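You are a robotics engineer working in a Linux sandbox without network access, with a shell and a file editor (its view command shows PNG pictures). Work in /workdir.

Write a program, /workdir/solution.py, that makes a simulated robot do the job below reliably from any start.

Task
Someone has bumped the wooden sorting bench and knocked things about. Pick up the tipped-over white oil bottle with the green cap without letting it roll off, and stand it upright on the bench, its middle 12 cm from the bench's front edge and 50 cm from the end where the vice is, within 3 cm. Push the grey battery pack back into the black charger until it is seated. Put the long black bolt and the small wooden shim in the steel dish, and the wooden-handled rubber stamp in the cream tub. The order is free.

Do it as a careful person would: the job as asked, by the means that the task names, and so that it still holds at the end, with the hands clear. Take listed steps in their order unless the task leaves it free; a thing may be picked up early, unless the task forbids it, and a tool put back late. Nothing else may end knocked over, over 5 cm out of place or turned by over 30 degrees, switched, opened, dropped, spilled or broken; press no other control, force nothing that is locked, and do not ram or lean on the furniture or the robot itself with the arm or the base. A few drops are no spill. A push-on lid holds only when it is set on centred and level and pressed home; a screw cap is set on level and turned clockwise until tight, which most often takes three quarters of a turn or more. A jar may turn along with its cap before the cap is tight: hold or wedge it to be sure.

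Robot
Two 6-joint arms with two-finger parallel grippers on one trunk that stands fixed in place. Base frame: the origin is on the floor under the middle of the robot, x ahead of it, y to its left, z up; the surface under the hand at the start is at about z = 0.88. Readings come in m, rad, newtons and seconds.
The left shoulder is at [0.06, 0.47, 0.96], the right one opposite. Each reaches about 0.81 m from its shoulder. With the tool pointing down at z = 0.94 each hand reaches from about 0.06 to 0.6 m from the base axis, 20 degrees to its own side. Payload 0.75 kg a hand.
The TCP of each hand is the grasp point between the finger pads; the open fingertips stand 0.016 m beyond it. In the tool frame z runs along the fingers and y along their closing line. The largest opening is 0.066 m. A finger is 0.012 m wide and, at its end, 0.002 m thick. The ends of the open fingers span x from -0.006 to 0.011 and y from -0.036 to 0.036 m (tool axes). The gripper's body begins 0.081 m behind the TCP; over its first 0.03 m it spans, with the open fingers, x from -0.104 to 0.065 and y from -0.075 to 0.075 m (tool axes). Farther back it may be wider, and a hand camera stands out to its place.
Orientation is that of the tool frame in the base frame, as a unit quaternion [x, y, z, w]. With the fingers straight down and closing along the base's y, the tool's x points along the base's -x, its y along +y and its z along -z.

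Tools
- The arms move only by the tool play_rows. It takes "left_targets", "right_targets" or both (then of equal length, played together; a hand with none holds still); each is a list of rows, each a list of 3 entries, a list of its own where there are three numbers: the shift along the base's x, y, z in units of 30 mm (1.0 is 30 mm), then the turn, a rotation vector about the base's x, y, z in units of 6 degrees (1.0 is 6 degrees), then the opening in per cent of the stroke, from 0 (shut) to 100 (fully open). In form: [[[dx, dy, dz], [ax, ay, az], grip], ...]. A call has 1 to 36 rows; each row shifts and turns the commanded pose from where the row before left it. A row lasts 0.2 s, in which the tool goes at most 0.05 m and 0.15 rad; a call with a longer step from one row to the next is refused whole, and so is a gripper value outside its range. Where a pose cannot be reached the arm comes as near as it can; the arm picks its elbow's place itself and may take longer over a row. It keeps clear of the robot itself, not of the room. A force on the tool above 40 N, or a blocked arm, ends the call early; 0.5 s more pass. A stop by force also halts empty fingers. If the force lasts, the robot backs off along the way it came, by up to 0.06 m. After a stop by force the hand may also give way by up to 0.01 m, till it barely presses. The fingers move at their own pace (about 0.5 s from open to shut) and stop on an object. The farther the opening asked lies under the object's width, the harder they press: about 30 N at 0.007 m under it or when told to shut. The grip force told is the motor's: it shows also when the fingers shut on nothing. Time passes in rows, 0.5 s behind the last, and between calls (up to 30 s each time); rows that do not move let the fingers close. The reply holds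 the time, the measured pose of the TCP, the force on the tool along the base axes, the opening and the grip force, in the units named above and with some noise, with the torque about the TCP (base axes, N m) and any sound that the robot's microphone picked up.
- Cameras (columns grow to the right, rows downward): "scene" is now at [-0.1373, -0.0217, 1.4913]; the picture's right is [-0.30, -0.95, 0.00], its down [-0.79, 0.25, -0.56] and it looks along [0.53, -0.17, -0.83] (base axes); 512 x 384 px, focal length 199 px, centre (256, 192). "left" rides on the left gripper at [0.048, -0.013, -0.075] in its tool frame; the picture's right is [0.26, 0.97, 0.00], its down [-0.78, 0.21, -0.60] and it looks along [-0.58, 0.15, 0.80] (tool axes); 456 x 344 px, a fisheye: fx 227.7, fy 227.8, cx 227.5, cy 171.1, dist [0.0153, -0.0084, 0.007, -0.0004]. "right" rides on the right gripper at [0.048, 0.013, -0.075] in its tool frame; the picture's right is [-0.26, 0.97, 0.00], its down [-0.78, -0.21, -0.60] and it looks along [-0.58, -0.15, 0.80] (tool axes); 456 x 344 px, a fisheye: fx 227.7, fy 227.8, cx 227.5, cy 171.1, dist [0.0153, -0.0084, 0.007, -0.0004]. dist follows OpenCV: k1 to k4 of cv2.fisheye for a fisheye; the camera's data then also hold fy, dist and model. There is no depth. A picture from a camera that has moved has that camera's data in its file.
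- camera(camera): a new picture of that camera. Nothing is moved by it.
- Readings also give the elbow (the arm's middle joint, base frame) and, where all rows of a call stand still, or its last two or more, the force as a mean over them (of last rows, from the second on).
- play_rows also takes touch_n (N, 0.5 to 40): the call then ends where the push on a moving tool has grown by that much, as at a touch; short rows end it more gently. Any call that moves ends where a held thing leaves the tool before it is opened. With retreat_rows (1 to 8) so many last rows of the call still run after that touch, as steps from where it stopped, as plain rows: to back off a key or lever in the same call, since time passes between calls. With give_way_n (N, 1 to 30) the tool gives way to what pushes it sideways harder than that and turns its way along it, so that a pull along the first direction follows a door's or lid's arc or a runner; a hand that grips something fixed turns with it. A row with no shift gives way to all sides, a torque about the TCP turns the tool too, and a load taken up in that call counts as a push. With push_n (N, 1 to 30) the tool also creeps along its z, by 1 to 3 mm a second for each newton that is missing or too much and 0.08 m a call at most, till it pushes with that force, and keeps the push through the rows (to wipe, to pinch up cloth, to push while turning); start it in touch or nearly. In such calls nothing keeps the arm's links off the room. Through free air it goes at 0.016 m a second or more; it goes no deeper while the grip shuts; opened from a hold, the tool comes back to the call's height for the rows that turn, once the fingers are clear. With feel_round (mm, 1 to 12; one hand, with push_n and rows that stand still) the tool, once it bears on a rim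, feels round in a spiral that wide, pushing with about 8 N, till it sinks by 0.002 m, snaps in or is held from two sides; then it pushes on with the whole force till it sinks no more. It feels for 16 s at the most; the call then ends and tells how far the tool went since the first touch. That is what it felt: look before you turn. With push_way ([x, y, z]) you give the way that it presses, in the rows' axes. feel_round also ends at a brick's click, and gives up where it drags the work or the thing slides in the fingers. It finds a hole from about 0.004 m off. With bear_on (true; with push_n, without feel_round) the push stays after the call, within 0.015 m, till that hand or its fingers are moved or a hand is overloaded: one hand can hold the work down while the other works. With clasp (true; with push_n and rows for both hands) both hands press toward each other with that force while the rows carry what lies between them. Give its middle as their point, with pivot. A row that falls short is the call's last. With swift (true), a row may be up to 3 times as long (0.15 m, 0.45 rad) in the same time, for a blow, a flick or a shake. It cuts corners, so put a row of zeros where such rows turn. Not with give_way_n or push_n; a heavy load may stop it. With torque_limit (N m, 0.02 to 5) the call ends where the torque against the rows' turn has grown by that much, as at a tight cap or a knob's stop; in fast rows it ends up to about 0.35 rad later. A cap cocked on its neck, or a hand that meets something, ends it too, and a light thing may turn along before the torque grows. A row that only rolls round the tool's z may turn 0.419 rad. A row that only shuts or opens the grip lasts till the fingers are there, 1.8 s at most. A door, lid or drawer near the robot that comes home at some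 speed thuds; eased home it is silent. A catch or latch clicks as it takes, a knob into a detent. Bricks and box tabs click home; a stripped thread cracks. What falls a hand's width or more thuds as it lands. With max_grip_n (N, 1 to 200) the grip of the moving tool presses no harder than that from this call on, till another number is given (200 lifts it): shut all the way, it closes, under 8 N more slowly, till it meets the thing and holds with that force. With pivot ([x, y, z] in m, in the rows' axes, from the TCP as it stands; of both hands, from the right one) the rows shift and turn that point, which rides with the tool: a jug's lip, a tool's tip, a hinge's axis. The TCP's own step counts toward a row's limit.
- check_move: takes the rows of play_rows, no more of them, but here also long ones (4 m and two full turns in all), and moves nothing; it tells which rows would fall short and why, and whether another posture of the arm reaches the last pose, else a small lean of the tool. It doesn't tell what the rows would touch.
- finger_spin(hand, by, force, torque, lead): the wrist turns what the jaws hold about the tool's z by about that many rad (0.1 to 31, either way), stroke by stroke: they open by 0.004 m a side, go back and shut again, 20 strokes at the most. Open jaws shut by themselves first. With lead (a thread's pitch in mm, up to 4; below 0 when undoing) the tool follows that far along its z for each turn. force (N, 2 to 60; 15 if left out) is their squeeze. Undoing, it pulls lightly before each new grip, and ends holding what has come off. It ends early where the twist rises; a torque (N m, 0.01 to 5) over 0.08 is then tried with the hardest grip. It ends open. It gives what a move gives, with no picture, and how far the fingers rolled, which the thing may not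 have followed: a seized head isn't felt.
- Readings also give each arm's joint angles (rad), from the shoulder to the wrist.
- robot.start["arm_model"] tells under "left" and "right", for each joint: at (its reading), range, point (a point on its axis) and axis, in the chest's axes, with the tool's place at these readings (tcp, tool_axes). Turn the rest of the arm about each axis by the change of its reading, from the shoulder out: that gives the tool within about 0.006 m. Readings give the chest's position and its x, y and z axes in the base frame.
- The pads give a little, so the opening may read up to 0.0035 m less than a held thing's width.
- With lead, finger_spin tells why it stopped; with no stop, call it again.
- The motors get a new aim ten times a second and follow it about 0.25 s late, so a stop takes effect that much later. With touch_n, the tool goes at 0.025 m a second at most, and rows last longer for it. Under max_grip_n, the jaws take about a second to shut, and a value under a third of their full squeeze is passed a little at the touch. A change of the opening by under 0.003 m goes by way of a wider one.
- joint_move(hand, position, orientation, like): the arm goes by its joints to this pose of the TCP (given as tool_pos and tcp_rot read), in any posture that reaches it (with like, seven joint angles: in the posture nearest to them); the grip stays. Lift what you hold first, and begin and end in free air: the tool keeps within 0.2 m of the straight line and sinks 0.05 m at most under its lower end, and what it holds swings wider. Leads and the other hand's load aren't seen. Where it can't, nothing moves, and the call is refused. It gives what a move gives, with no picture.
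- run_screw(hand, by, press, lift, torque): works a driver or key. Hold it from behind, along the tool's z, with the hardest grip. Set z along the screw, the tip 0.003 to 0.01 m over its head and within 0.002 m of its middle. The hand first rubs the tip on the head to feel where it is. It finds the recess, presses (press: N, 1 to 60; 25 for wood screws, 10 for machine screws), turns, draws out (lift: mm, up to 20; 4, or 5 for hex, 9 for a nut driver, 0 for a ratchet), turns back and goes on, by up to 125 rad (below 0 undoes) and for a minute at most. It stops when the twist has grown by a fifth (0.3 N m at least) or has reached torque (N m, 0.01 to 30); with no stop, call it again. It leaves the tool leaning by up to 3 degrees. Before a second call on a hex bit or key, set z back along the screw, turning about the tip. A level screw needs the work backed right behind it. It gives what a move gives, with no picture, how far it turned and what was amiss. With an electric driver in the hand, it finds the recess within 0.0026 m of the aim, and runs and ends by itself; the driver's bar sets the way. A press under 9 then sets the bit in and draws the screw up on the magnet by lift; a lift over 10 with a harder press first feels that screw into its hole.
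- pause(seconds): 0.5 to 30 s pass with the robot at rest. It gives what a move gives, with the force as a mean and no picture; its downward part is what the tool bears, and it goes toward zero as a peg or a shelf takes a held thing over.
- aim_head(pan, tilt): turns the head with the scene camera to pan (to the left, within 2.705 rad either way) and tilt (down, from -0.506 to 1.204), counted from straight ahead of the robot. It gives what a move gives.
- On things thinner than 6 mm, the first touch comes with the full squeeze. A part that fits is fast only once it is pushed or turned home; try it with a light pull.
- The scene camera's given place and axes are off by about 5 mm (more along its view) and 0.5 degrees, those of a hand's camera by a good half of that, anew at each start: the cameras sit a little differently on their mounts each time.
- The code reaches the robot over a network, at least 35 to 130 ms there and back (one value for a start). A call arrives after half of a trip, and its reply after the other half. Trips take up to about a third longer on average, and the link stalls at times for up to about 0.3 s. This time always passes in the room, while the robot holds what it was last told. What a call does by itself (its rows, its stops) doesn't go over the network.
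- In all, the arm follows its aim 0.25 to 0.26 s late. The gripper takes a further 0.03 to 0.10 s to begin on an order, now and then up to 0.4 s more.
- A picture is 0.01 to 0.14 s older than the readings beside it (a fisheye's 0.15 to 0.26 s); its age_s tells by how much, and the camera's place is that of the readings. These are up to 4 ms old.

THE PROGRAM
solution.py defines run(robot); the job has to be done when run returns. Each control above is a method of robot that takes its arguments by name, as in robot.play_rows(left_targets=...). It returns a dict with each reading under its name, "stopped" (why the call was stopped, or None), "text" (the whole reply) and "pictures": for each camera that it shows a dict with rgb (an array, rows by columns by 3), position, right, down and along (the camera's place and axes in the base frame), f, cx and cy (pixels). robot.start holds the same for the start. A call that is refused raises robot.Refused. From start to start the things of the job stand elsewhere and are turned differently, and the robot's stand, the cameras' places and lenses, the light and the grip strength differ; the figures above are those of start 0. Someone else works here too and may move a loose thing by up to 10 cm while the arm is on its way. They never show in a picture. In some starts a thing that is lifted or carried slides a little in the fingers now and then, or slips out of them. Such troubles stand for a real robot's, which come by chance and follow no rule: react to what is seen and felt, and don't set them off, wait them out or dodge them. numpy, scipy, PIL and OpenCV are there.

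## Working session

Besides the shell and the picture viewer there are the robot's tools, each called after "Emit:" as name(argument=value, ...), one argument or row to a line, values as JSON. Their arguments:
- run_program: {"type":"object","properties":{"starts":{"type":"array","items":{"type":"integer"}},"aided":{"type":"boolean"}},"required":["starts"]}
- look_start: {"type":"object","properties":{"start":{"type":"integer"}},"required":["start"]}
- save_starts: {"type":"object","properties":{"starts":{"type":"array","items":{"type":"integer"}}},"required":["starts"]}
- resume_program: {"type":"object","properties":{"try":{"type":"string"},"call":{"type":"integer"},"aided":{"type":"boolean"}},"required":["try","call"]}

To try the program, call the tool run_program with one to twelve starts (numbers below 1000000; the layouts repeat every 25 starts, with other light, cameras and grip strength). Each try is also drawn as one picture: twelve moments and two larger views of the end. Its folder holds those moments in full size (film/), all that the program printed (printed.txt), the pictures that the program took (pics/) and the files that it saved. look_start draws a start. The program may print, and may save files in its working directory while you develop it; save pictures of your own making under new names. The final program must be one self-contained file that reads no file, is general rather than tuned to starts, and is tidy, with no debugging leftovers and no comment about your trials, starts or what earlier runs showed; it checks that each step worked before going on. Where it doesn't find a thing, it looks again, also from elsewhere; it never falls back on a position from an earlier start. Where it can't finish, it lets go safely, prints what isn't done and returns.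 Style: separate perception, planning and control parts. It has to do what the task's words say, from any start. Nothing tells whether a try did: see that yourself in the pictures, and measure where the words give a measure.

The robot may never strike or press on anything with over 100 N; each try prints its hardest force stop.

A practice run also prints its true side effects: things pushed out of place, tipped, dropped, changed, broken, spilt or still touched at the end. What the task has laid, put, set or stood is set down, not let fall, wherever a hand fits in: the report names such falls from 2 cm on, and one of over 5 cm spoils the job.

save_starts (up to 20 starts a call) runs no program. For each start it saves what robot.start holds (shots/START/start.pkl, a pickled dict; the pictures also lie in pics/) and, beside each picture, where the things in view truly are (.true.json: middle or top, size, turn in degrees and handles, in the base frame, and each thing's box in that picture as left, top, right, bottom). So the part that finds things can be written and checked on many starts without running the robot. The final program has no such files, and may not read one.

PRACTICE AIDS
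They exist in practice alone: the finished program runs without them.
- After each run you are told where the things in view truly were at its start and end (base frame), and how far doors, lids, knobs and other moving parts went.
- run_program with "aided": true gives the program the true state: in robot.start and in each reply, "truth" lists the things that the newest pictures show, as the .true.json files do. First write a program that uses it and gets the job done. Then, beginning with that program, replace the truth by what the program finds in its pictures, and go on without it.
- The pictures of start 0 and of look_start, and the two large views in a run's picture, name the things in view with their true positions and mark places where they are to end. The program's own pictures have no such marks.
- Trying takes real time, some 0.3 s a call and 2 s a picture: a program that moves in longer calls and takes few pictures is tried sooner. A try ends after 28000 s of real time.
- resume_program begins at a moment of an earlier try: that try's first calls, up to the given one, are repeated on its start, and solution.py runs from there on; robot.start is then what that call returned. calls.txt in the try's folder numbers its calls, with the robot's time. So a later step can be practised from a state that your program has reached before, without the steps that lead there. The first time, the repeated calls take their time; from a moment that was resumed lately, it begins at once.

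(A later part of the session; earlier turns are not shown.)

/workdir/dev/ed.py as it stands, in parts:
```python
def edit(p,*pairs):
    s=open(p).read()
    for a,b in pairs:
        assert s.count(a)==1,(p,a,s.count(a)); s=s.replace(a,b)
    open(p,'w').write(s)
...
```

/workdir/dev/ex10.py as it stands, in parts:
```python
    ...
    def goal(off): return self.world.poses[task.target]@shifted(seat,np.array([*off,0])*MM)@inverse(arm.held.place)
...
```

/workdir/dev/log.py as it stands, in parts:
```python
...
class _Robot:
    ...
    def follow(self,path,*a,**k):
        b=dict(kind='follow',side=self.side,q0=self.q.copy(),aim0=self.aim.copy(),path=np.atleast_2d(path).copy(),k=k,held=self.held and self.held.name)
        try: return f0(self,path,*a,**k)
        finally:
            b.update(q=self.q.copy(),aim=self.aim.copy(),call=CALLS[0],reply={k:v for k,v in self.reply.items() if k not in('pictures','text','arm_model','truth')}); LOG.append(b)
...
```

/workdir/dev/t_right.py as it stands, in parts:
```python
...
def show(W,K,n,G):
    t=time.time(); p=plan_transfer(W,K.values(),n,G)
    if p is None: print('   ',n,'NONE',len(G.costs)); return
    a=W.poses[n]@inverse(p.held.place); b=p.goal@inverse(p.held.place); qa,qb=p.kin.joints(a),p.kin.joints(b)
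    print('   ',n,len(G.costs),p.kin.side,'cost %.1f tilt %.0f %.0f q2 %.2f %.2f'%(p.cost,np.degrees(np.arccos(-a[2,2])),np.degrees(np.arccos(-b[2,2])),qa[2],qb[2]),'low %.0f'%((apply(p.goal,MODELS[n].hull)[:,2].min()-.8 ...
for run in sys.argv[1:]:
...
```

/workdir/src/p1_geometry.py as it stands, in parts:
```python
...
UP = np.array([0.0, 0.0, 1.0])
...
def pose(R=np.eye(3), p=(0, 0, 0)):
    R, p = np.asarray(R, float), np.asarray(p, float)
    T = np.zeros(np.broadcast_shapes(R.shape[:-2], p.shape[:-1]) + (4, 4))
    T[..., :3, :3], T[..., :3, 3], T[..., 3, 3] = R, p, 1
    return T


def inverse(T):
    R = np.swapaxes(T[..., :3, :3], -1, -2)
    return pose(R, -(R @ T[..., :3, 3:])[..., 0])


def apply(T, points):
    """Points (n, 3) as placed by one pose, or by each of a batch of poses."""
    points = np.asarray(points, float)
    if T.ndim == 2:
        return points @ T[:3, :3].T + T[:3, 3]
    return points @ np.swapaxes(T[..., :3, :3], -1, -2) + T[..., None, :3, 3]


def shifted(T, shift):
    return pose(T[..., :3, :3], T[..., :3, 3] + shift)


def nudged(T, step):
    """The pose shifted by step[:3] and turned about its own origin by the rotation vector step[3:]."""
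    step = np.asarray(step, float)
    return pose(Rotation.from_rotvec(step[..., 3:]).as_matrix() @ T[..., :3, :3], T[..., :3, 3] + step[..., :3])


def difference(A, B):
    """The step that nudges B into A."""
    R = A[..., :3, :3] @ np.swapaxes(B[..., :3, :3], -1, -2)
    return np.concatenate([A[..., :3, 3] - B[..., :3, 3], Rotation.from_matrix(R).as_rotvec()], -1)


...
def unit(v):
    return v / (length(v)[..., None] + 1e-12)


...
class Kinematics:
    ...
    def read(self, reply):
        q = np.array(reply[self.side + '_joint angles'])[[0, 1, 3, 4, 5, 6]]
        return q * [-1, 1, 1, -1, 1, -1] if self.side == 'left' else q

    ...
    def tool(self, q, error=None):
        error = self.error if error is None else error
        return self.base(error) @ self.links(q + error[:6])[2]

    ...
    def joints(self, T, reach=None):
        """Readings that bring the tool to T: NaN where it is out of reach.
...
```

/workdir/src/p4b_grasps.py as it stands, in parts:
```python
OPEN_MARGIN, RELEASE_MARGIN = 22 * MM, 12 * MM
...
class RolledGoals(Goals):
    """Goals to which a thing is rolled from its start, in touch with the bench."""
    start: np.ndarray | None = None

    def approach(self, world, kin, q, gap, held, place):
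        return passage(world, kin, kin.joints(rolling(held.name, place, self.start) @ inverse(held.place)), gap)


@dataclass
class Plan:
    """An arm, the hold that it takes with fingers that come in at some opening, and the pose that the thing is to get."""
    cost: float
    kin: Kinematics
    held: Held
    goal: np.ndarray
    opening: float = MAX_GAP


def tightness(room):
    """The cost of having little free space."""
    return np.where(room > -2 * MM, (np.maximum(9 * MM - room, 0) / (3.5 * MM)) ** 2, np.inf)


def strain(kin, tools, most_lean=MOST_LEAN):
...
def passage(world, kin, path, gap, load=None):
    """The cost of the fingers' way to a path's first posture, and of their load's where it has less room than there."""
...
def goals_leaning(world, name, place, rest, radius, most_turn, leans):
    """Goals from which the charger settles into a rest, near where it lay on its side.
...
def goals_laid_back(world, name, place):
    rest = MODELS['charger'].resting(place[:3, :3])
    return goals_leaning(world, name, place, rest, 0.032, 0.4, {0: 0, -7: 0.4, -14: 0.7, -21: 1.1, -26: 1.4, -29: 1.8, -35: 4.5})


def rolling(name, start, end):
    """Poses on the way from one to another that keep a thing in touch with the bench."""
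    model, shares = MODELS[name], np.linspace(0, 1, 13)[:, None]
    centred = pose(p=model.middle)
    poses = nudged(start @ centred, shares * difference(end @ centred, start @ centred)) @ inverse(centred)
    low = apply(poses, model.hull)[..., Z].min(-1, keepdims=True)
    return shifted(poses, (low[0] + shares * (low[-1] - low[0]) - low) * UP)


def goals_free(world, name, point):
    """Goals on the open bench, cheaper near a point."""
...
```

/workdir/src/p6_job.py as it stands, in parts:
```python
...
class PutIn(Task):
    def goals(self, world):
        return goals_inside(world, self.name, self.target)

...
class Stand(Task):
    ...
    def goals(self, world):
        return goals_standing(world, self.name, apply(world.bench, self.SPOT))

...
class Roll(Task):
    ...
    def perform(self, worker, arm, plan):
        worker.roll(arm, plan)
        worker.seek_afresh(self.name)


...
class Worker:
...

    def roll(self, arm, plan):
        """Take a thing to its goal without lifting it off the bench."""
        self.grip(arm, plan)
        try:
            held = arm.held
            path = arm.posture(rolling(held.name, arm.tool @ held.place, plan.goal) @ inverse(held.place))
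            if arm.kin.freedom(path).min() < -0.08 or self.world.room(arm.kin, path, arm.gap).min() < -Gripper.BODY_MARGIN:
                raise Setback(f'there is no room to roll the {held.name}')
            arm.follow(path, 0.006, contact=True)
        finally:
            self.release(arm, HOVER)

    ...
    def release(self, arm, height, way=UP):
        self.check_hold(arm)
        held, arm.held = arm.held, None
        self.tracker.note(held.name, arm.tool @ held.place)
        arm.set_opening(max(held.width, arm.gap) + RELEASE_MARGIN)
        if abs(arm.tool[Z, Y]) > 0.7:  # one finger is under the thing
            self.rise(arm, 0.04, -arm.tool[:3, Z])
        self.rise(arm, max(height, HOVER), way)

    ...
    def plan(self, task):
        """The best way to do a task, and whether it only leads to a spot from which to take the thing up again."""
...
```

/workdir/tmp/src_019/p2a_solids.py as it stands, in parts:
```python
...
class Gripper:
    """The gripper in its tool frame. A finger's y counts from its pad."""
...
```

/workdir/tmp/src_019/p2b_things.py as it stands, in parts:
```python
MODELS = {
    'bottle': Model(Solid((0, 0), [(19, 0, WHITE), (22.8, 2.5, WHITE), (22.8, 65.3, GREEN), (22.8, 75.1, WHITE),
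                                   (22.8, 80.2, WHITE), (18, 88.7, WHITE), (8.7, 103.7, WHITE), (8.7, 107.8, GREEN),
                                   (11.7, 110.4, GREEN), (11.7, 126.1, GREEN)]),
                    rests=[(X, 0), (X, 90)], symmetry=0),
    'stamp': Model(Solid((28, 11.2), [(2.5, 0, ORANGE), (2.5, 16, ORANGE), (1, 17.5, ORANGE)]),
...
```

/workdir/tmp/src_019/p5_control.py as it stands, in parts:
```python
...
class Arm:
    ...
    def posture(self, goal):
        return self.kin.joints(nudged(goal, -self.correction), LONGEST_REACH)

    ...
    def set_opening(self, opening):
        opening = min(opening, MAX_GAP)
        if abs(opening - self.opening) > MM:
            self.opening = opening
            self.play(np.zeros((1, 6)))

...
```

```bash
cd /workdir; cat dev/lib.py; cat src/p2b_things.py
```

```text
import sys,pickle,time,glob,os
os.chdir('/workdir')
import numpy as np, cv2
np.set_printoptions(precision=2,suppress=True,linewidth=220)
def loadrun(run): return pickle.load(open((glob.glob(f'/workdir/runs/{run}/log.pkl') or glob.glob(f'/workdir/runs/{run}*/log.pkl'))[0],'rb'))
def sheet(ims,path,cols=4,s=1.0,labels=None):
    ims=[cv2.resize(np.ascontiguousarray(im[...,::-1]),None,fx=s,fy=s,interpolation=cv2.INTER_CUBIC if s>1 else cv2.INTER_AREA) for im in ims]
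    for i,im in enumerate(ims): cv2.putText(im,str(labels[i] if labels else i),(3,14),0,.5,(0,0,255),1)
    while len(ims)%cols: ims.append(ims[0]*0)
    cv2.imwrite(path,np.vstack([np.hstack(ims[i:i+cols]) for i in range(0,len(ims),cols)]))
def use(*names):
    for n in names:
        for f in sorted(glob.glob(f'/workdir/src/{n}*.py')): exec(compile(open(f).read(),f,'exec'),globals())
def views_of(D):
    st=D['start']; K={h:Kinematics(h,st) for h in ('right','left')}; V=[]
    for l in D['log']:
        if l['kind']!='pic': continue
        K[l['side']].error=l['error']
        v=View(dict(st['pictures'][l['side']],rgb=l['rgb']),K[l['side']],l['q'],l['gap'],WOOD_RGB); v.pose=l['pose']; v.log=l; V.append(v)
    return K,V
def wire(im,v,T,s,col=(0,255,0),k=1):
    lo,hi=s.middle-s.half,s.middle+s.half; C=np.c_[tuple(grid(*zip(lo,hi)))]
    for a in range(8):
        for b in range(a):
            if bin(a^b).count('1')==1:
                P=apply(T,np.linspace(C[a],C[b],30)); P=P[v.local(P)[:,2]>0.02]
                if len(P)>1: cv2.polylines(im,[((v.project(P)+.5)*k).astype(np.int32)],False,col,1,cv2.LINE_AA)

def crop(v,model,T,others=(),size=300,draw=True,pad=1.15):
    c=apply(T,model.middle); r=length(model.half)/length(c-v.position)*v.focal[0]*pad; k=size/2/r; u=v.project(c)
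    M=np.array([[k,0,size/2-k*u[0]],[0,k,size/2-k*u[1]]]); im=cv2.warpAffine(np.clip(255*(v.levelled/255)**.7,0,255).astype(np.uint8),M,(size,size),flags=cv2.INTER_CUBIC)
    if draw:
        o=Outline.of(model,T,v,list(others))
        for p,m in zip(v.project(o.points)@M[:,:2].T+M[:,2],o.materials): cv2.circle(im,tuple((p*16).astype(int)),14,(255,0,0) if m[1]==OTHER else (255,255,0),-1,cv2.LINE_AA,4)
    return im
MODELS = {
    'bottle': Model(Solid((0, 0), [(19, 0, WHITE), (22.8, 2.5, WHITE), (22.8, 65.3, GREEN), (22.8, 75.1, WHITE),
                                   (22.8, 80.2, WHITE), (18, 88.7, WHITE), (8.7, 103.7, WHITE), (8.7, 107.8, GREEN),
                                   (11.7, 110.4, GREEN), (11.7, 126.1, GREEN)]),
                    rests=[(X, 0), (X, 90)], symmetry=0),
    'stamp': Model(Solid((28, 11.2), [(2.5, 0, ORANGE), (2.5, 16, ORANGE), (1, 17.5, ORANGE)]),
                   Solid((0, 0), [(8.6, 17, ORANGE), (7.6, 27, ORANGE), (7.5, 37, ORANGE), (12.4, 49, ORANGE),
                                  (15.6, 58, ORANGE), (15.4, 65, ORANGE), (11.2, 72, ORANGE), (5, 75.8, ORANGE)]),
                   rests=[(X, 0), (X, 88), (Y, 108)], symmetry=2),
    'shim': Model(Solid((58.4, 5.4), [(0.5, 0, OLIVE), (0.5, 19.6, OLIVE)]), rests=[(X, 0), (X, 90)], symmetry=2),
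    'bolt': Model(Solid((0, 0), [(6, 0, BLACK), (6, 4.4, BLACK), (2.7, 4.4, BLACK), (2.7, 59.4, BLACK)]),
                  rests=[(X, 93.4)], symmetry=0),
    'battery': Model(Solid((10.9, 9.5), [(2.8, 0, BLACK), (2.8, 24, BLACK)]),
                     Solid((6.9, 4.3), [(11.8, 23.8, BLACK), (15.9, 29.4, BLACK), (17.9, 38.6, GREY), (18.6, 45, GREY),
                                        (17.6, 50.1, GREY), (14, 52.2, PLATE)]),
                     rests=[(X, 0), (X, 180), (X, 75), (Y, 74)], symmetry=2),
    'charger': Model(Solid((32.8, 56), [(5.5, 0, SLATE), (6.5, 42.5, SLATE), (2.3, 47.2, SLATE)]),
                     marks=[patch((28.2, 12.1), (0, -40.3), 47.2, SLATE, BLUE),
                            patch((16, 14.1), (0, 20), 47.2, SLATE, BLACK)],
                     rests=[(X, 0), (Y, 91), (Y, -91)], wobble=0.08),
    'tub': Model(Solid((22.4, 27.4), [(15.7, 0, CREAM), (18.8, 5.9, CREAM), (18.8, 58.5, CREAM), (17.3, 58.5, CREAM),
                                      (15, 3, CREAM)]), symmetry=2),
    'dish': Model(Solid((0, 0), [(60, 0, OTHER), (66, 8, OTHER), (72.5, 38, OTHER), (74.5, 40.5, STEEL),
                                 (70.5, 40.5, STEEL), (63.5, 9, STEEL), (58, 3, STEEL)]), symmetry=0),
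}
HOLDERS = ('dish', 'tub', 'charger')

# The battery's foot in the charger's frame when it is seated, and how deep the socket is.
SEAT, SOCKET_DEPTH = np.array([0, 20, 20.2]) * MM, 27 * MM
MODELS['loaded charger'] = Model(*MODELS['charger'].solids, *[solid.moved(SEAT) for solid in MODELS['battery'].solids],
                                 marks=MODELS['charger'].marks[:1], rests=[(X, 0), (Y, 91), (Y, -91)], wobble=0.08)

# What is built on the bench, in mm in the bench frame: x inward from the front edge, y along it from the vice's end.
FITTINGS = [Shape(block(*bounds)) for bounds in [
    ((-10, 138), (-210, -50), (0, 25)),  # foot of the vice
    ((-90, 108), (-200, -60), (-40, 125)),  # vice
    ((460, 620), (-415, 0), (0, 320)),  # drawer cabinet
    ((515, 620), (-1500, -490), (0, 110)),  # cable trunking
    ((480, 520), (-625, -575), (15, 90)),  # the charger's plug
    ((208, 432), (-940, -760), (0, 20)),  # scale
    ((20, 175), (-1090, -965), (0, 20)),  # ink pad
    ((60, 620), (-1500, -1085), (0, 200)),  # motor test rig
    ((610, 680), (-1500, 400), (0, 700)),  # wall
]]


class World:
    """The bench, the poses of the things on it, and the last known middles of those that have gone missing."""

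    def __init__(self, bench):
        self.bench = bench
        self.poses, self.lost = {}, {}

    def bodies(self, without=()):
        return [(shape, self.bench) for shape in FITTINGS] + \
               [(MODELS[name], place) for name, place in self.poses.items() if name not in without]

    def changed(self, name, place):
        """A copy in which a thing lies elsewhere, or is gone if place is None."""
        world = World(self.bench)
        world.poses = {other: known for other, known in {**self.poses, name: place}.items() if known is not None}
        return world

    def middle(self, name):
        return apply(self.poses[name], MODELS[name].middle)

    def holds(self, holder, name):
        """Whether the middle or the foot of a thing lies within the outline of another one."""
        points = apply(inverse(self.poses[holder]) @ self.poses[name], [MODELS[name].middle, np.zeros(3)])
        walls = MODELS[holder].walls
        return (points @ walls[:, :3].T + walls[:, 3]).max(1).min() < -2 * MM

    def distance(self, points, without=(), within=0.035):
        """From each point to the nearest body; FAR where that is not within the given range."""
        flat = np.ascontiguousarray(points.reshape(-1, 3).T, np.float32)
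        nearest = np.full(flat.shape[1], FAR, np.float32)
        for shape, place in self.bodies(without):
            middle, half = apply(place, shape.middle), np.abs(place[:3, :3]) @ shape.half + within
            near = np.flatnonzero(flat[Z] < middle[Z] + half[Z])
            for axis in (Y, X):
                near = near[np.abs(flat[axis, near] - middle[axis]) < half[axis]]
            if len(near):
                nearest[near] = np.minimum(nearest[near], shape.distance(apply(inverse(place), flat[:, near].T)))
        return nearest.reshape(points.shape[:-1])

    def room(self, kin, q, gap, load=None, floor=0.0, stride=1):
        """The least free space round the arm in each posture.

        load is a carried thing's points in the tool frame. The bench counts as lying floor higher than it does
        for the fingers and the load, and at its true height for the rest. A stride makes the test rough and quick.
        """
        q = np.atleast_2d(q)
        if len(q) > 200:
            return np.concatenate([self.room(kin, part, gap, load, floor, stride)
                                   for part in np.array_split(q, len(q) // 200 + 1)])
        points, extra = Gripper.points(kin, gap)
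        if load is not None:
            points, extra = np.vstack([points, load]), np.r_[extra, np.zeros(len(load))]
        points, extra = apply(kin.tool(q), points[::stride]), extra[::stride]
        above = points[..., Z] - BENCH_Z - np.where(extra > 0, max(floor, 0), floor)
        hand = (np.minimum(self.distance(points), above) - extra).min(1)
        centres, radii = kin.spine(q)
        return np.minimum(hand, (self.distance(centres, within=FAR) - radii).min(1))
```

```bash
cd /workdir; sed -n 1,209p src/p1_geometry.py
```

```text
# ======================================================================================
# Geometry
# ======================================================================================

X, Y, Z = 0, 1, 2
UP = np.array([0.0, 0.0, 1.0])


def turn(axis, angle):
    """Rotation matrices about a coordinate axis; the angle may be an array."""
    i, j = (axis + 1) % 3, (axis + 2) % 3
    R = np.zeros(np.shape(angle) + (3, 3))
    R[..., axis, axis] = 1
    R[..., i, i] = R[..., j, j] = np.cos(angle)
    R[..., j, i] = np.sin(angle)
    R[..., i, j] = -np.sin(angle)
    return R


def pose(R=np.eye(3), p=(0, 0, 0)):
    R, p = np.asarray(R, float), np.asarray(p, float)
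    T = np.zeros(np.broadcast_shapes(R.shape[:-2], p.shape[:-1]) + (4, 4))
    T[..., :3, :3], T[..., :3, 3], T[..., 3, 3] = R, p, 1
    return T


def inverse(T):
    R = np.swapaxes(T[..., :3, :3], -1, -2)
    return pose(R, -(R @ T[..., :3, 3:])[..., 0])


def apply(T, points):
    """Points (n, 3) as placed by one pose, or by each of a batch of poses."""
    points = np.asarray(points, float)
    if T.ndim == 2:
        return points @ T[:3, :3].T + T[:3, 3]
    return points @ np.swapaxes(T[..., :3, :3], -1, -2) + T[..., None, :3, 3]


def shifted(T, shift):
    return pose(T[..., :3, :3], T[..., :3, 3] + shift)


def nudged(T, step):
    """The pose shifted by step[:3] and turned about its own origin by the rotation vector step[3:]."""
    step = np.asarray(step, float)
    return pose(Rotation.from_rotvec(step[..., 3:]).as_matrix() @ T[..., :3, :3], T[..., :3, 3] + step[..., :3])


def difference(A, B):
    """The step that nudges B into A."""
    R = A[..., :3, :3] @ np.swapaxes(B[..., :3, :3], -1, -2)
    return np.concatenate([A[..., :3, 3] - B[..., :3, 3], Rotation.from_matrix(R).as_rotvec()], -1)


def length(v):
    return np.linalg.norm(v, axis=-1)


def unit(v):
    return v / (length(v)[..., None] + 1e-12)


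def attitude(heading, tilt, roll=0.0):
    """Tool axes for fingers that point down, leant outward by tilt and sideways by roll."""
    return turn(Z, heading) @ turn(Y, np.pi - np.asarray(tilt)) @ turn(X, roll)


def grid(*axes):
    """Every combination of the given values, as one flat array for each axis."""
    return [a.ravel() for a in np.meshgrid(*axes, indexing='ij')]


def sample(image, pixels, blend=cv2.INTER_LINEAR):
    """Image values at the given pixels; zero outside the picture."""
    flat = np.asarray(pixels, np.float32).reshape(-1, 2)
    padded = np.pad(flat, ((0, -len(flat) % 1024 or 1024 * (len(flat) == 0)), (0, 0))).reshape(-1, 1024, 2)
    values = cv2.remap(image, padded, None, blend)
    return values.reshape((-1,) + image.shape[2:])[:len(flat)].reshape(pixels.shape[:-1] + image.shape[2:])


class Kinematics:
    """One arm's joint readings, and where they truly put its tool and its camera.

    error holds what calibration finds: six joint offsets, then a nudge of the camera on its mount,
    then a nudge of the shoulder.
    """

    LOW = np.array([-3.05, -1.81, 0.20, -3.05, -1.83, -3.05])
    HIGH = np.array([3.05, 1.22, 3.10, 3.05, 2.19, 3.05])
    UPPER_ARM, FOREARM, HAND = np.array([0.06, 0, 0.3]), 0.3, 0.2
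    ERROR_SPREAD = np.array([0.04, 0.02, 0.02, 0.06, 0.03, 0.06] + [0.003] * 3 + [0.005] * 3
                            + [0.003] * 3 + [0.005] * 3)

    def __init__(self, side, start):
        self.side = side
        self.sign = 1 if side == 'left' else -1
        self.shoulder = np.array([0.06, 0.47 * self.sign, 0.96])
        self.error = np.zeros(18)
        self.mount = inverse(self.nominal(self.read(start))) @ given_pose(start['pictures'][side])

    def read(self, reply):
        q = np.array(reply[self.side + '_joint angles'])[[0, 1, 3, 4, 5, 6]]
        return q * [-1, 1, 1, -1, 1, -1] if self.side == 'left' else q

    def links(self, q):
        """Elbow, wrist and tool pose, counted from the shoulder."""
        R = turn(Z, q[..., 0]) @ turn(Y, q[..., 1])
        elbow = R @ self.UPPER_ARM
        R = R @ turn(Y, q[..., 2])
        wrist = elbow + self.FOREARM * R[..., Z]
        R = R @ turn(Z, q[..., 3]) @ turn(Y, q[..., 4]) @ turn(Z, q[..., 5])
        return elbow, wrist, pose(R, wrist + self.HAND * R[..., Z])

    def spine(self, q):
        """Centres and radii of spheres that hold the upper arm and the forearm."""
        q = q + self.error[:6]
        elbow, wrist, _ = self.links(q)
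        knee = (turn(Z, q[..., 0]) @ turn(Y, q[..., 1]))[..., Z] * self.UPPER_ARM[Z]
        centres = np.concatenate([np.linspace(0.3 * knee, knee, 10, axis=-2), np.linspace(elbow, wrist, 13, axis=-2)], -2)
        return centres + self.shoulder, np.r_[[0.022] * 9, 0.03, [0.032] * 13]

    def base(self, error):
        return nudged(pose(p=self.shoulder), error[12:])

    def nominal(self, q):
        """The tool's pose as the robot itself reckons it."""
        return shifted(self.links(q)[2], self.shoulder)

    def tool(self, q, error=None):
        error = self.error if error is None else error
        return self.base(error) @ self.links(q + error[:6])[2]

    def lens(self, error=None):
        """The camera's pose in the tool frame."""
        return nudged(self.mount, (self.error if error is None else error)[6:12])

    def camera(self, q, error=None):
        return self.tool(q, error) @ self.lens(error)

    def joints(self, T, reach=None):
        """Readings that bring the tool to T: NaN where it is out of reach.

        With reach, a wrist that would lie farther than that from the shoulder is drawn in instead.
        """
        T = inverse(self.base(self.error)) @ T
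        R = T[..., :3, :3]
        wrist = T[..., :3, 3] - self.HAND * R[..., Z]
        out, up = np.hypot(wrist[..., X], wrist[..., Y]), wrist[..., Z]
        if reach is not None:
            out = np.minimum(out, np.sqrt(np.maximum(reach ** 2 - up ** 2, 0)))
        a, b, crank = length(self.UPPER_ARM), self.FOREARM, np.arctan2(*self.UPPER_ARM[[X, Z]])
        cosine = (out ** 2 + up ** 2 - a * a - b * b) / (2 * a * b)
        bend = np.arccos(np.clip(cosine, -1, 1))
        waist = np.arctan2(wrist[..., Y], wrist[..., X])
        shoulder = np.arctan2(out, up) - np.arctan2(b * np.sin(bend), a + b * np.cos(bend)) - crank
        M = np.swapaxes(turn(Z, waist) @ turn(Y, shoulder + bend + crank), -1, -2) @ R
        q = np.stack([waist, shoulder, bend + crank, np.arctan2(M[..., 1, 2], M[..., 0, 2]),
                      np.arccos(np.clip(M[..., 2, 2], -1, 1)), np.arctan2(M[..., 2, 1], -M[..., 2, 0])], -1)
        return np.where((np.abs(cosine) <= 1)[..., None], q - self.error[:6], np.nan)

    def freedom(self, q):
        """How far a posture is from joint limits, a straight elbow and a straight wrist; below 0 it is unfit."""
        margins = np.concatenate([q - self.LOW - 0.08, self.HIGH - 0.08 - q, q[..., 2:3] - 0.42,
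                                  q[..., 4:5] - 0.25, 2.55 - np.abs(q[..., 3:4])], -1)
        return np.nan_to_num(margins.min(-1), nan=-1.0)

    def ease(self, q):
        """As freedom, for postures in which the forearm need not be rolled far."""
        return np.minimum(self.freedom(q), np.nan_to_num(1.75 - np.abs(q[..., 3])))

    def bearing(self, point):
        return np.arctan2(point[..., Y] - self.shoulder[Y], point[..., X] - self.shoulder[X])


def given_pose(picture):
    """The camera pose that comes with a picture."""
    u, _, vt = np.linalg.svd(np.array([picture['right'], picture['down'], picture['along']], float).T)
    return pose(u @ vt, picture['position'])


class Camera:
    """A pinhole or fisheye lens at a pose."""

    def __init__(self, picture, place):
        self.pose = place
        self.focal = np.array([picture['f'], picture.get('fy', picture['f'])], float)
        self.centre = np.array([picture['cx'], picture['cy']], float)
        self.fisheye = picture.get('dist')
        self.size = np.array(picture['rgb'].shape[1::-1])

    @property
    def position(self):
        return self.pose[:3, 3]

    def pixels(self, local):
        """Pixels of points given in the camera's own axes."""
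        if self.fisheye is None:
            return local[..., :2] / np.maximum(local[..., 2:], 1e-6) * self.focal + self.centre
        off = np.hypot(local[..., 0], local[..., 1]) + 1e-12
        angle = np.arctan2(off, local[..., 2])
        stretch = 1 + angle ** 2 * np.polyval(self.fisheye[::-1], np.minimum(angle, 1.5) ** 2)
        return local[..., :2] * (angle * stretch / off)[..., None] * self.focal + self.centre

    def local(self, points):
        return (points - self.position) @ self.pose[:3, :3]

    def project(self, points):
        return self.pixels(self.local(points))
```

```bash
cd /workdir; python3 - <<'E'
exec(open('dev/ed.py').read())
edit('src/p4b_grasps.py',
('''    """Goals to which a thing is rolled from its start, in touch with the bench."""
    start: np.ndarray | None = None

    def approach(self, world, kin, q, gap, held, place):
        return passage(world, kin, kin.joints(rolling(held.name, place, self.start) @ inverse(held.place)), gap)
''','''    """Goals to which a thing is rolled from its start, in touch with the bench.

    Short of least_tilt it might balance on its edge, so from there the loosened fingers shove it on.
    """
    start: np.ndarray | None = None
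    least_tilt: float = 0.0

    def tools(self, held, start, end):
        """The tool's poses through the roll and, last, at the end of the shove."""
        model, shares = MODELS[held.name], np.linspace(0, 1, 13)[:, None]
        centred = pose(p=model.middle)
        poses = nudged(start @ centred, shares * difference(end @ centred, start @ centred)) @ inverse(centred)
        hulls = apply(poses, model.hull)
        low = hulls[..., Z].min(-1, keepdims=True)
        tools = shifted(poses, (low[0] + shares * (low[-1] - low[0]) - low) * UP) @ inverse(held.place)
        lever = apply(tools[-1], Gripper.PAD) - hulls[-1, np.argmin(hulls[-1, :, Z])]
        further = max(self.least_tilt - np.arccos(end[Z, Z]), 0) * unit(np.cross(UP, end[:3, Z]))
        return np.concatenate([tools, [shifted(tools[-1], np.cross(further, lever))]])

    def approach(self, world, kin, q, gap, held, place):
        return passage(world, kin, kin.joints(self.tools(held, self.start, place)), gap)
'''),
('''def rolling(name, start, end):
    """Poses on the way from one to another that keep a thing in touch with the bench."""
    model, shares = MODELS[name], np.linspace(0, 1, 13)[:, None]
    centred = pose(p=model.middle)
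    poses = nudged(start @ centred, shares * difference(end @ centred, start @ centred)) @ inverse(centred)
    low = apply(poses, model.hull)[..., Z].min(-1, keepdims=True)
    return shifted(poses, (low[0] + shares * (low[-1] - low[0]) - low) * UP)


''',''),
("    return goals_leaning(world, name, place, rest, 0.032, 0.4, {0: 0, -7: 0.4, -14: 0.7, -21: 1.1, -26: 1.4, -29: 1.8, -35: 4.5})",
"    leans = {0: 0, -7: 0.2, -14: 0.4, -21: 0.7, -28: 1.1, -35: 1.6, -41: 2.6}\n    return replace(goals_leaning(world, name, place, rest, 0.032, 0.4, leans), least_tilt=np.radians(73))"),
)
edit('src/p6_job.py',
("        worker.roll(arm, plan)\n","        worker.roll(arm, plan, self.goals(worker.world))\n"),
("    def roll(self, arm, plan):\n","    def roll(self, arm, plan, goals):\n"),
("path = arm.posture(rolling(held.name, arm.tool @ held.place, plan.goal) @ inverse(held.place))","path = arm.posture(goals.tools(held, arm.tool @ held.place, plan.goal))"),
("            arm.follow(path, 0.006, contact=True)\n        finally:","            arm.follow(path[:-1], 0.006, contact=True)\n            arm.set_opening(held.width + RELEASE_MARGIN / 2)\n            arm.follow(path[-1:], 0.006, contact=True)\n        finally:"),
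("if abs(arm.tool[Z, Y]) > 0.7:","if abs(arm.tool[Z, Y]) > 0.6:"),
)
s=open('dev/t_right.py').read()
s=s.replace("rolling(n,p.goal,G.start)@inverse(p.held.place)","G.tools(p.held,G.start,p.goal)").replace("'low %.0f'","'tiltgoal %.0f'%np.degrees(np.arccos(p.goal[2,2])),'low %.0f'")
open('dev/t_right.py','w').write(s)
E
python3 dev/t_right.py 019_start29 019_start54 020_start79 020_start104 020_start85 021_start54; dev/mk.sh dev/log.py
```

```text
019_start29 0.9913756248664356
    charger 544 right cost 4.4 tilt 45 65 q2 1.37 1.03 tiltgoal 36 low 1 room 9 15 t 0.3 off [ -21.4    14.68  -16.66 -910.74  358.75  197.9 ] q3 -0.73 -1.15 path room 15 q4 0.77
    loaded charger 1058 right cost 6.6 tilt 26 57 q2 1.01 1.57 tiltgoal 51 low 2 room 6 22 t 0.3 off [  -4.68   36.72   -7.49 -674.3   245.21  247.08] q3 0.35 1.25 path room 13 q4 0.69
019_start54 0.9992488534742756
    charger 549 right cost 4.4 tilt 45 65 q2 1.37 0.98 tiltgoal 36 low 1 room 9 14 t 0.1 off [ -12.88   14.71  -17.57 -912.71  358.55  201.61] q3 -0.73 -1.15 path room 14 q4 0.77
    loaded charger 1124 right cost 6.9 tilt 35 60 q2 0.82 1.69 tiltgoal 51 low 2 room 7 17 t 0.1 off [  -4.62   36.74   -8.43 -673.64  247.11  248.85] q3 0.60 1.48 path room 8 q4 0.52
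020_start79 0.9934917294440072
    charger 556 right cost 4.5 tilt 45 65 q2 1.35 0.98 tiltgoal 36 low 1 room 9 15 t 0.3 off [ -13.01   14.77  -16.43 -884.92  355.99  205.56] q3 -0.74 -1.15 path room 15 q4 0.80
    loaded charger 1082 right cost 6.3 tilt 20 60 q2 0.86 1.73 tiltgoal 56 low 1 room 5 16 t 0.3 off [  -3.06   38.23   -6.3  -539.43  286.61   -4.65] q3 -0.08 1.53 path room 7 q4 0.46
020_start104 0.9918559449020018
    charger 539 right cost 4.4 tilt 45 65 q2 1.36 0.96 tiltgoal 36 low 1 room 9 15 t 0.1 off [ -12.89   14.7   -16.57 -886.78  360.11  196.81] q3 -0.74 -1.14 path room 15 q4 0.80
    loaded charger 1038 right cost 6.8 tilt 20 60 q2 0.85 1.74 tiltgoal 56 low 1 room 5 15 t 0.3 off [  -3.13   38.29   -5.86 -541.1   283.37   -8.62] q3 -0.15 1.58 path room 6 q4 0.44
020_start85 0.997656665494424
    charger 1015 right cost 5.2 tilt 55 67 q2 1.21 0.79 tiltgoal 42 low 1 room 9 18 t 0.1 off [   2.79    4.07  -12.97 -796.6   339.75  238.37] q3 -1.01 -1.19 path room 18 q4 0.90
    loaded charger 2205 right cost 9.1 tilt 35 61 q2 0.74 1.55 tiltgoal 50 low 2 room 5 19 t 0.4 off [   5.64   32.04   -7.24 -663.45  272.93  242.82] q3 -0.37 1.41 path room 9 q4 0.32
021_start54 0.9934439970880372
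    charger 551 right cost 4.4 tilt 45 65 q2 1.38 0.99 tiltgoal 36 low 1 room 9 14 t 0.1 off [ -12.93   14.74  -17.64 -914.81  360.52  203.42] q3 -0.73 -1.15 path room 14 q4 0.77
    loaded charger 1139 right cost 7.0 tilt 20 56 q2 0.84 1.51 tiltgoal 51 low 2 room 5 23 t 0.4 off [  -4.55   36.76   -8.31 -673.12  248.52  248.81] q3 -0.09 1.18 path room 14 q4 0.76
2507 solution.py
```

Emit:
run_program(
  starts=[54,129,154,135,160],
  aided=true,
)

```text
start 54: the program ran to its end; ended at 824 s after 379 calls; force stops 0; side effects: none; picture: runs/022_start54/film.png
truly, at the start (base frame, m): battery charger middle [0.67, -0.393, 0.92], turned 67.0 degrees; roller bolt middle [0.382, -0.055, 0.884], turned -90.0 degrees; steel parts dish middle [0.535, -0.092, 0.901], turned -20.0 degrees; wooden shim middle [0.316, -0.174, 0.89], turned -115.0 degrees; silicone oil bottle middle [0.344, -0.437, 0.902], turned 2.0 degrees; side bench top top [0.538, -0.52, 0.88], turned -90.0 degrees; rubber stamp middle [0.35, -0.319, 0.919], turned -90.0 degrees; empty plastic tub middle [0.321, 0.048, 0.91], turned 152.0 degrees; lid middle [0.344, -0.494, 0.902], turned 2.0 degrees; spare battery pack middle [0.29, -0.07, 0.907], turned -90.0 degrees; vice jaw middle [0.233, 0.22, 0.95], slid to -0.0 (shut 0.0, open 0.08); vice screw bar middle [0.158, 0.22, 0.926], turned to -0.0 degrees (shut 0.0, open 200.0); parts scale middle [0.549, -0.502, 0.889], turned -91.0 degrees; battery charger cord middle [0.659, -0.282, 0.916]
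truly, at the end (base frame, m): battery charger middle [0.654, -0.372, 0.92], turned 70.0 degrees; roller bolt middle [0.538, -0.089, 0.898], turned 176.0 degrees; steel parts dish middle [0.535, -0.092, 0.901], turned -21.0 degrees; wooden shim middle [0.53, -0.085, 0.91], turned -164.0 degrees; silicone oil bottle middle [0.351, -0.153, 0.941], turned 150.0 degrees; side bench top top [0.538, -0.52, 0.88], turned -90.0 degrees; rubber stamp middle [0.322, 0.049, 0.923], turned -42.0 degrees; empty plastic tub middle [0.321, 0.048, 0.91], turned 152.0 degrees; ink pad middle [0.31, -0.68, 0.888], turned -90.0 degrees; motor test switch middle [0.43, -0.8, 0.951], turned to 0.0 degrees (shut 0.0, open 60.0); parts scale tare button middle [0.462, -0.555, 0.899], slid to -0.0 (shut 0.0, open 0.002)
truly, parts that move: vice jaw slides from 0 (shut) to 80 (open) mm: -0 at the start, -0 to -0 on the way, -0 at the end; vice screw bar turns from 0 (shut) to 200 (open) degrees: -0 at the start, -0 to -0 on the way, -0 at the end; motor test switch turns from 0 (shut) to 60 (open) degrees: 0 at the start, 0 to 0 on the way, 0 at the end; second second small parts cabinet drawer slides from 0 (shut) to 125 (open) mm: 0 at the start, 0 to 0 on the way, 0 at the end; second left small parts cabinet drawer slides from 0 (shut) to 125 (open) mm: 0 at the start, 0 to 0 on the way, 0 at the end; top second small parts cabinet drawer slides from 0 (shut) to 125 (open) mm: 0 at the start, 0 to 0 on the way, 0 at the end; top left small parts cabinet drawer slides from 0 (shut) to 125 (open) mm: 0 at the start, 0 to 0 on the way, 0 at the end; third second small parts cabinet drawer slides from 0 (shut) to 125 (open) mm: 0 at the start, 0 to 0 on the way, 0 at the end
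Starting the step afresh: the battery has slid to the fingertips.
Starting the step afresh: the socket is not felt where it is seen.

start 129: the program ran to its end; ended at 757 s after 310 calls; force stops 0; side effects: none; picture: runs/022_start129/film.png
truly, at the start (base frame, m): battery charger middle [0.67, -0.393, 0.92], turned 67.0 degrees; roller bolt middle [0.382, -0.055, 0.884], turned -90.0 degrees; steel parts dish middle [0.535, -0.092, 0.901], turned -20.0 degrees; wooden shim middle [0.316, -0.174, 0.89], turned -115.0 degrees; silicone oil bottle middle [0.344, -0.437, 0.902], turned 2.0 degrees; side bench top top [0.538, -0.52, 0.88], turned -90.0 degrees; rubber stamp middle [0.35, -0.319, 0.919], turned -90.0 degrees; empty plastic tub middle [0.321, 0.048, 0.91], turned 152.0 degrees; lid middle [0.344, -0.494, 0.902], turned 2.0 degrees; vice jaw middle [0.233, 0.22, 0.95], slid to -0.0 (shut 0.0, open 0.08); spare battery pack middle [0.29, -0.07, 0.907], turned -90.0 degrees; vice screw bar middle [0.158, 0.22, 0.926], turned to -0.0 degrees (shut 0.0, open 200.0); parts scale middle [0.549, -0.502, 0.889], turned -91.0 degrees; battery charger cord middle [0.659, -0.282, 0.916]; ink pad middle [0.31, -0.68, 0.888], turned -90.0 degrees
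truly, at the end (base frame, m): battery charger middle [0.653, -0.376, 0.921], turned 64.0 degrees; roller bolt middle [0.512, -0.098, 0.899], turned -30.0 degrees; steel parts dish middle [0.535, -0.092, 0.901], turned -20.0 degrees; wooden shim middle [0.539, -0.092, 0.904], turned 63.0 degrees; silicone oil bottle middle [0.35, -0.151, 0.941], turned 15.0 degrees; side bench top top [0.538, -0.52, 0.88], turned -90.0 degrees; rubber stamp middle [0.321, 0.048, 0.923], turned -27.0 degrees; empty plastic tub middle [0.321, 0.048, 0.91], turned 152.0 degrees; ink pad middle [0.31, -0.68, 0.888], turned -90.0 degrees; motor test switch middle [0.43, -0.8, 0.951], turned to 0.0 degrees (shut 0.0, open 60.0); parts scale tare button middle [0.462, -0.555, 0.899], slid to -0.0 (shut 0.0, open 0.002)
truly, parts that move: vice jaw slides from 0 (shut) to 80 (open) mm: -0 at the start, -0 to -0 on the way, -0 at the end; vice screw bar turns from 0 (shut) to 200 (open) degrees: -0 at the start, -0 to -0 on the way, -0 at the end; motor test switch turns from 0 (shut) to 60 (open) degrees: 0 at the start, 0 to 0 on the way, 0 at the end; second second small parts cabinet drawer slides from 0 (shut) to 125 (open) mm: 0 at the start, 0 to 0 on the way, 0 at the end; top second small parts cabinet drawer slides from 0 (shut) to 125 (open) mm: 0 at the start, 0 to 0 on the way, 0 at the end; second left small parts cabinet drawer slides from 0 (shut) to 125 (open) mm: 0 at the start, 0 to 0 on the way, 0 at the end; top left small parts cabinet drawer slides from 0 (shut) to 125 (open) mm: 0 at the start, 0 to 0 on the way, 0 at the end; third second small parts cabinet drawer slides from 0 (shut) to 125 (open) mm: 0 at the start, 0 to 0 on the way, 0 at the end

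start 154: the program ran to its end; ended at 863 s after 378 calls; force stops 0; side effects: none; picture: runs/022_start154/film.png
truly, at the start (base frame, m): battery charger middle [0.67, -0.393, 0.92], turned 67.0 degrees; roller bolt middle [0.382, -0.055, 0.884], turned -90.0 degrees; steel parts dish middle [0.535, -0.092, 0.901], turned -20.0 degrees; wooden shim middle [0.316, -0.174, 0.89], turned -115.0 degrees; silicone oil bottle middle [0.344, -0.437, 0.902], turned 2.0 degrees; side bench top top [0.538, -0.52, 0.88], turned -90.0 degrees; rubber stamp middle [0.35, -0.319, 0.919], turned -90.0 degrees; empty plastic tub middle [0.321, 0.048, 0.91], turned 152.0 degrees; spare battery pack middle [0.29, -0.07, 0.907], turned -90.0 degrees; lid middle [0.344, -0.494, 0.902], turned 2.0 degrees; vice jaw middle [0.233, 0.22, 0.95], slid to -0.0 (shut 0.0, open 0.08); vice screw bar middle [0.158, 0.22, 0.926], turned to -0.0 degrees (shut 0.0, open 200.0); parts scale middle [0.549, -0.502, 0.889], turned -91.0 degrees; battery charger cord middle [0.659, -0.282, 0.916]
truly, at the end (base frame, m): battery charger middle [0.655, -0.371, 0.92], turned 72.0 degrees; roller bolt middle [0.541, -0.09, 0.898], turned 169.0 degrees; steel parts dish middle [0.535, -0.092, 0.901], turned -20.0 degrees; wooden shim middle [0.53, -0.077, 0.909], turned -159.0 degrees; silicone oil bottle middle [0.349, -0.151, 0.941], turned 16.0 degrees; side bench top top [0.538, -0.52, 0.88], turned -90.0 degrees; rubber stamp middle [0.322, 0.046, 0.923], turned -28.0 degrees; empty plastic tub middle [0.321, 0.048, 0.91], turned 152.0 degrees; ink pad middle [0.31, -0.68, 0.888], turned -90.0 degrees; motor test switch middle [0.43, -0.8, 0.951], turned to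 0.0 degrees (shut 0.0, open 60.0); parts scale tare button middle [0.462, -0.555, 0.899], slid to -0.0 (shut 0.0, open 0.002)
truly, parts that move: vice jaw slides from 0 (shut) to 80 (open) mm: -0 at the start, -0 to -0 on the way, -0 at the end; vice screw bar turns from 0 (shut) to 200 (open) degrees: -0 at the start, -0 to -0 on the way, -0 at the end; motor test switch turns from 0 (shut) to 60 (open) degrees: 0 at the start, 0 to 0 on the way, 0 at the end; second second small parts cabinet drawer slides from 0 (shut) to 125 (open) mm: 0 at the start, 0 to 0 on the way, 0 at the end; second left small parts cabinet drawer slides from 0 (shut) to 125 (open) mm: 0 at the start, 0 to 0 on the way, 0 at the end; top second small parts cabinet drawer slides from 0 (shut) to 125 (open) mm: 0 at the start, 0 to 0 on the way, 0 at the end; top left small parts cabinet drawer slides from 0 (shut) to 125 (open) mm: 0 at the start, 0 to 0 on the way, 0 at the end; third second small parts cabinet drawer slides from 0 (shut) to 125 (open) mm: 0 at the start, 0 to 0 on the way, 0 at the end
Starting the step afresh: the charger is not where it was.

start 135: the program ran to its end; ended at 1596 s after 679 calls; force stops 0; side effects: charger was pushed out of place; picture: runs/022_start135/film.png
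truly, at the start (base frame, m): battery charger middle [0.688, -0.333, 0.92], turned 63.0 degrees; roller bolt middle [0.432, -0.005, 0.884], turned -90.0 degrees; steel parts dish middle [0.655, -0.061, 0.901], turned -48.0 degrees; wooden shim middle [0.352, -0.108, 0.89], turned -28.0 degrees; silicone oil bottle middle [0.394, -0.387, 0.902], turned 2.0 degrees; side bench top top [0.588, -0.47, 0.88], turned -90.0 degrees; rubber stamp middle [0.4, -0.269, 0.919], turned -90.0 degrees; empty plastic tub middle [0.501, 0.111, 0.91], turned 87.0 degrees; vice jaw middle [0.283, 0.27, 0.95], slid to -0.0 (shut 0.0, open 0.08); ink pad middle [0.36, -0.63, 0.888], turned -90.0 degrees; vice screw bar middle [0.208, 0.27, 0.926], turned to -0.0 degrees (shut 0.0, open 200.0); motor test switch middle [0.48, -0.75, 0.951], turned to 0.0 degrees (shut 0.0, open 60.0); lid middle [0.394, -0.444, 0.902], turned 2.0 degrees
truly, at the end (base frame, m): battery charger middle [0.703, -0.297, 0.904], turned 76.0 degrees; roller bolt middle [0.641, -0.056, 0.898], turned -43.0 degrees; steel parts dish middle [0.655, -0.061, 0.901], turned -48.0 degrees; wooden shim middle [0.663, -0.074, 0.904], turned -151.0 degrees; silicone oil bottle middle [0.4, -0.101, 0.941], turned 90.0 degrees; side bench top top [0.588, -0.47, 0.88], turned -90.0 degrees; rubber stamp middle [0.495, 0.103, 0.923], turned 15.0 degrees; empty plastic tub middle [0.489, 0.095, 0.91], turned 85.0 degrees; ink pad middle [0.36, -0.63, 0.888], turned -90.0 degrees; motor test switch middle [0.48, -0.75, 0.951], turned to 0.0 degrees (shut 0.0, open 60.0); parts scale tare button middle [0.513, -0.505, 0.899], slid to -0.0 (shut 0.0, open 0.002); vice jaw middle [0.283, 0.27, 0.95], slid to -0.0 (shut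 0.0, open 0.08)
truly, parts that move: vice jaw slides from 0 (shut) to 80 (open) mm: -0 at the start, -0 to -0 on the way, -0 at the end; vice screw bar turns from 0 (shut) to 200 (open) degrees: -0 at the start, -0 to -0 on the way, -0 at the end; motor test switch turns from 0 (shut) to 60 (open) degrees: 0 at the start, 0 to 0 on the way, 0 at the end; second left small parts cabinet drawer slides from 0 (shut) to 125 (open) mm: 0 at the start, 0 to 0 on the way, 0 at the end; top left small parts cabinet drawer slides from 0 (shut) to 125 (open) mm: 0 at the start, 0 to 0 on the way, 0 at the end; second second small parts cabinet drawer slides from 0 (shut) to 125 (open) mm: 0 at the start, 0 to 0 on the way, 0 at the end; left side bench drawer slides from 0 (shut) to 385 (open) mm: 0 at the start, 0 to 0 on the way, 0 at the end; top right small parts cabinet drawer slides from 0 (shut) to 125 (open) mm: 0 at the start, 0 to 0 on the way, 0 at the end
Starting the step afresh: the tub is not where it was.
Starting the step afresh: the charger is not where it was.
Starting the step afresh: the socket is not felt where it is seen.
Starting the step afresh: the battery is not where it was.
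Not done: the battery seated in the charger.

start 160: the program ran to its end; ended at 925 s after 394 calls; force stops 0; side effects: none; picture: runs/022_start160/film.png
truly, at the start (base frame, m): battery charger middle [0.688, -0.333, 0.92], turned 63.0 degrees; roller bolt middle [0.432, -0.005, 0.884], turned -90.0 degrees; steel parts dish middle [0.655, -0.061, 0.901], turned -48.0 degrees; wooden shim middle [0.352, -0.108, 0.89], turned -28.0 degrees; silicone oil bottle middle [0.394, -0.387, 0.902], turned 2.0 degrees; side bench top top [0.588, -0.47, 0.88], turned -90.0 degrees; rubber stamp middle [0.4, -0.269, 0.919], turned -90.0 degrees; empty plastic tub middle [0.501, 0.111, 0.91], turned 87.0 degrees; vice jaw middle [0.283, 0.27, 0.95], slid to -0.0 (shut 0.0, open 0.08); ink pad middle [0.36, -0.63, 0.888], turned -90.0 degrees; vice screw bar middle [0.208, 0.27, 0.926], turned to -0.0 degrees (shut 0.0, open 200.0); motor test switch middle [0.48, -0.75, 0.951], turned to 0.0 degrees (shut 0.0, open 60.0)
truly, at the end (base frame, m): battery charger middle [0.703, -0.313, 0.92], turned 63.0 degrees; roller bolt middle [0.663, -0.046, 0.898], turned -43.0 degrees; steel parts dish middle [0.655, -0.061, 0.901], turned -48.0 degrees; wooden shim middle [0.661, -0.071, 0.903], turned -153.0 degrees; silicone oil bottle middle [0.401, -0.102, 0.941], turned 88.0 degrees; side bench top top [0.588, -0.47, 0.88], turned -90.0 degrees; rubber stamp middle [0.508, 0.114, 0.923], turned -178.0 degrees; empty plastic tub middle [0.502, 0.111, 0.91], turned 87.0 degrees; ink pad middle [0.36, -0.63, 0.888], turned -90.0 degrees; motor test switch middle [0.48, -0.75, 0.951], turned to 0.0 degrees (shut 0.0, open 60.0); parts scale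 tare button middle [0.513, -0.505, 0.899], slid to -0.0 (shut 0.0, open 0.002); vice jaw middle [0.283, 0.27, 0.95], slid to -0.0 (shut 0.0, open 0.08)
truly, parts that move: vice jaw slides from 0 (shut) to 80 (open) mm: -0 at the start, -0 to -0 on the way, -0 at the end; vice screw bar turns from 0 (shut) to 200 (open) degrees: -0 at the start, -0 to -0 on the way, -0 at the end; motor test switch turns from 0 (shut) to 60 (open) degrees: 0 at the start, 0 to 0 on the way, 0 at the end; second left small parts cabinet drawer slides from 0 (shut) to 125 (open) mm: 0 at the start, 0 to 0 on the way, 0 at the end; top left small parts cabinet drawer slides from 0 (shut) to 125 (open) mm: 0 at the start, 0 to 0 on the way, 0 at the end; second second small parts cabinet drawer slides from 0 (shut) to 125 (open) mm: 0 at the start, 0 to 0 on the way, 0 at the end; top second small parts cabinet drawer slides from 0 (shut) to 125 (open) mm: 0 at the start, 0 to 0 on the way, 0 at the end; top right small parts cabinet drawer slides from 0 (shut) to 125 (open) mm: 0 at the start, 0 to 0 on the way, 0 at the end
Starting the step afresh: the socket is not felt where it is seen.
```

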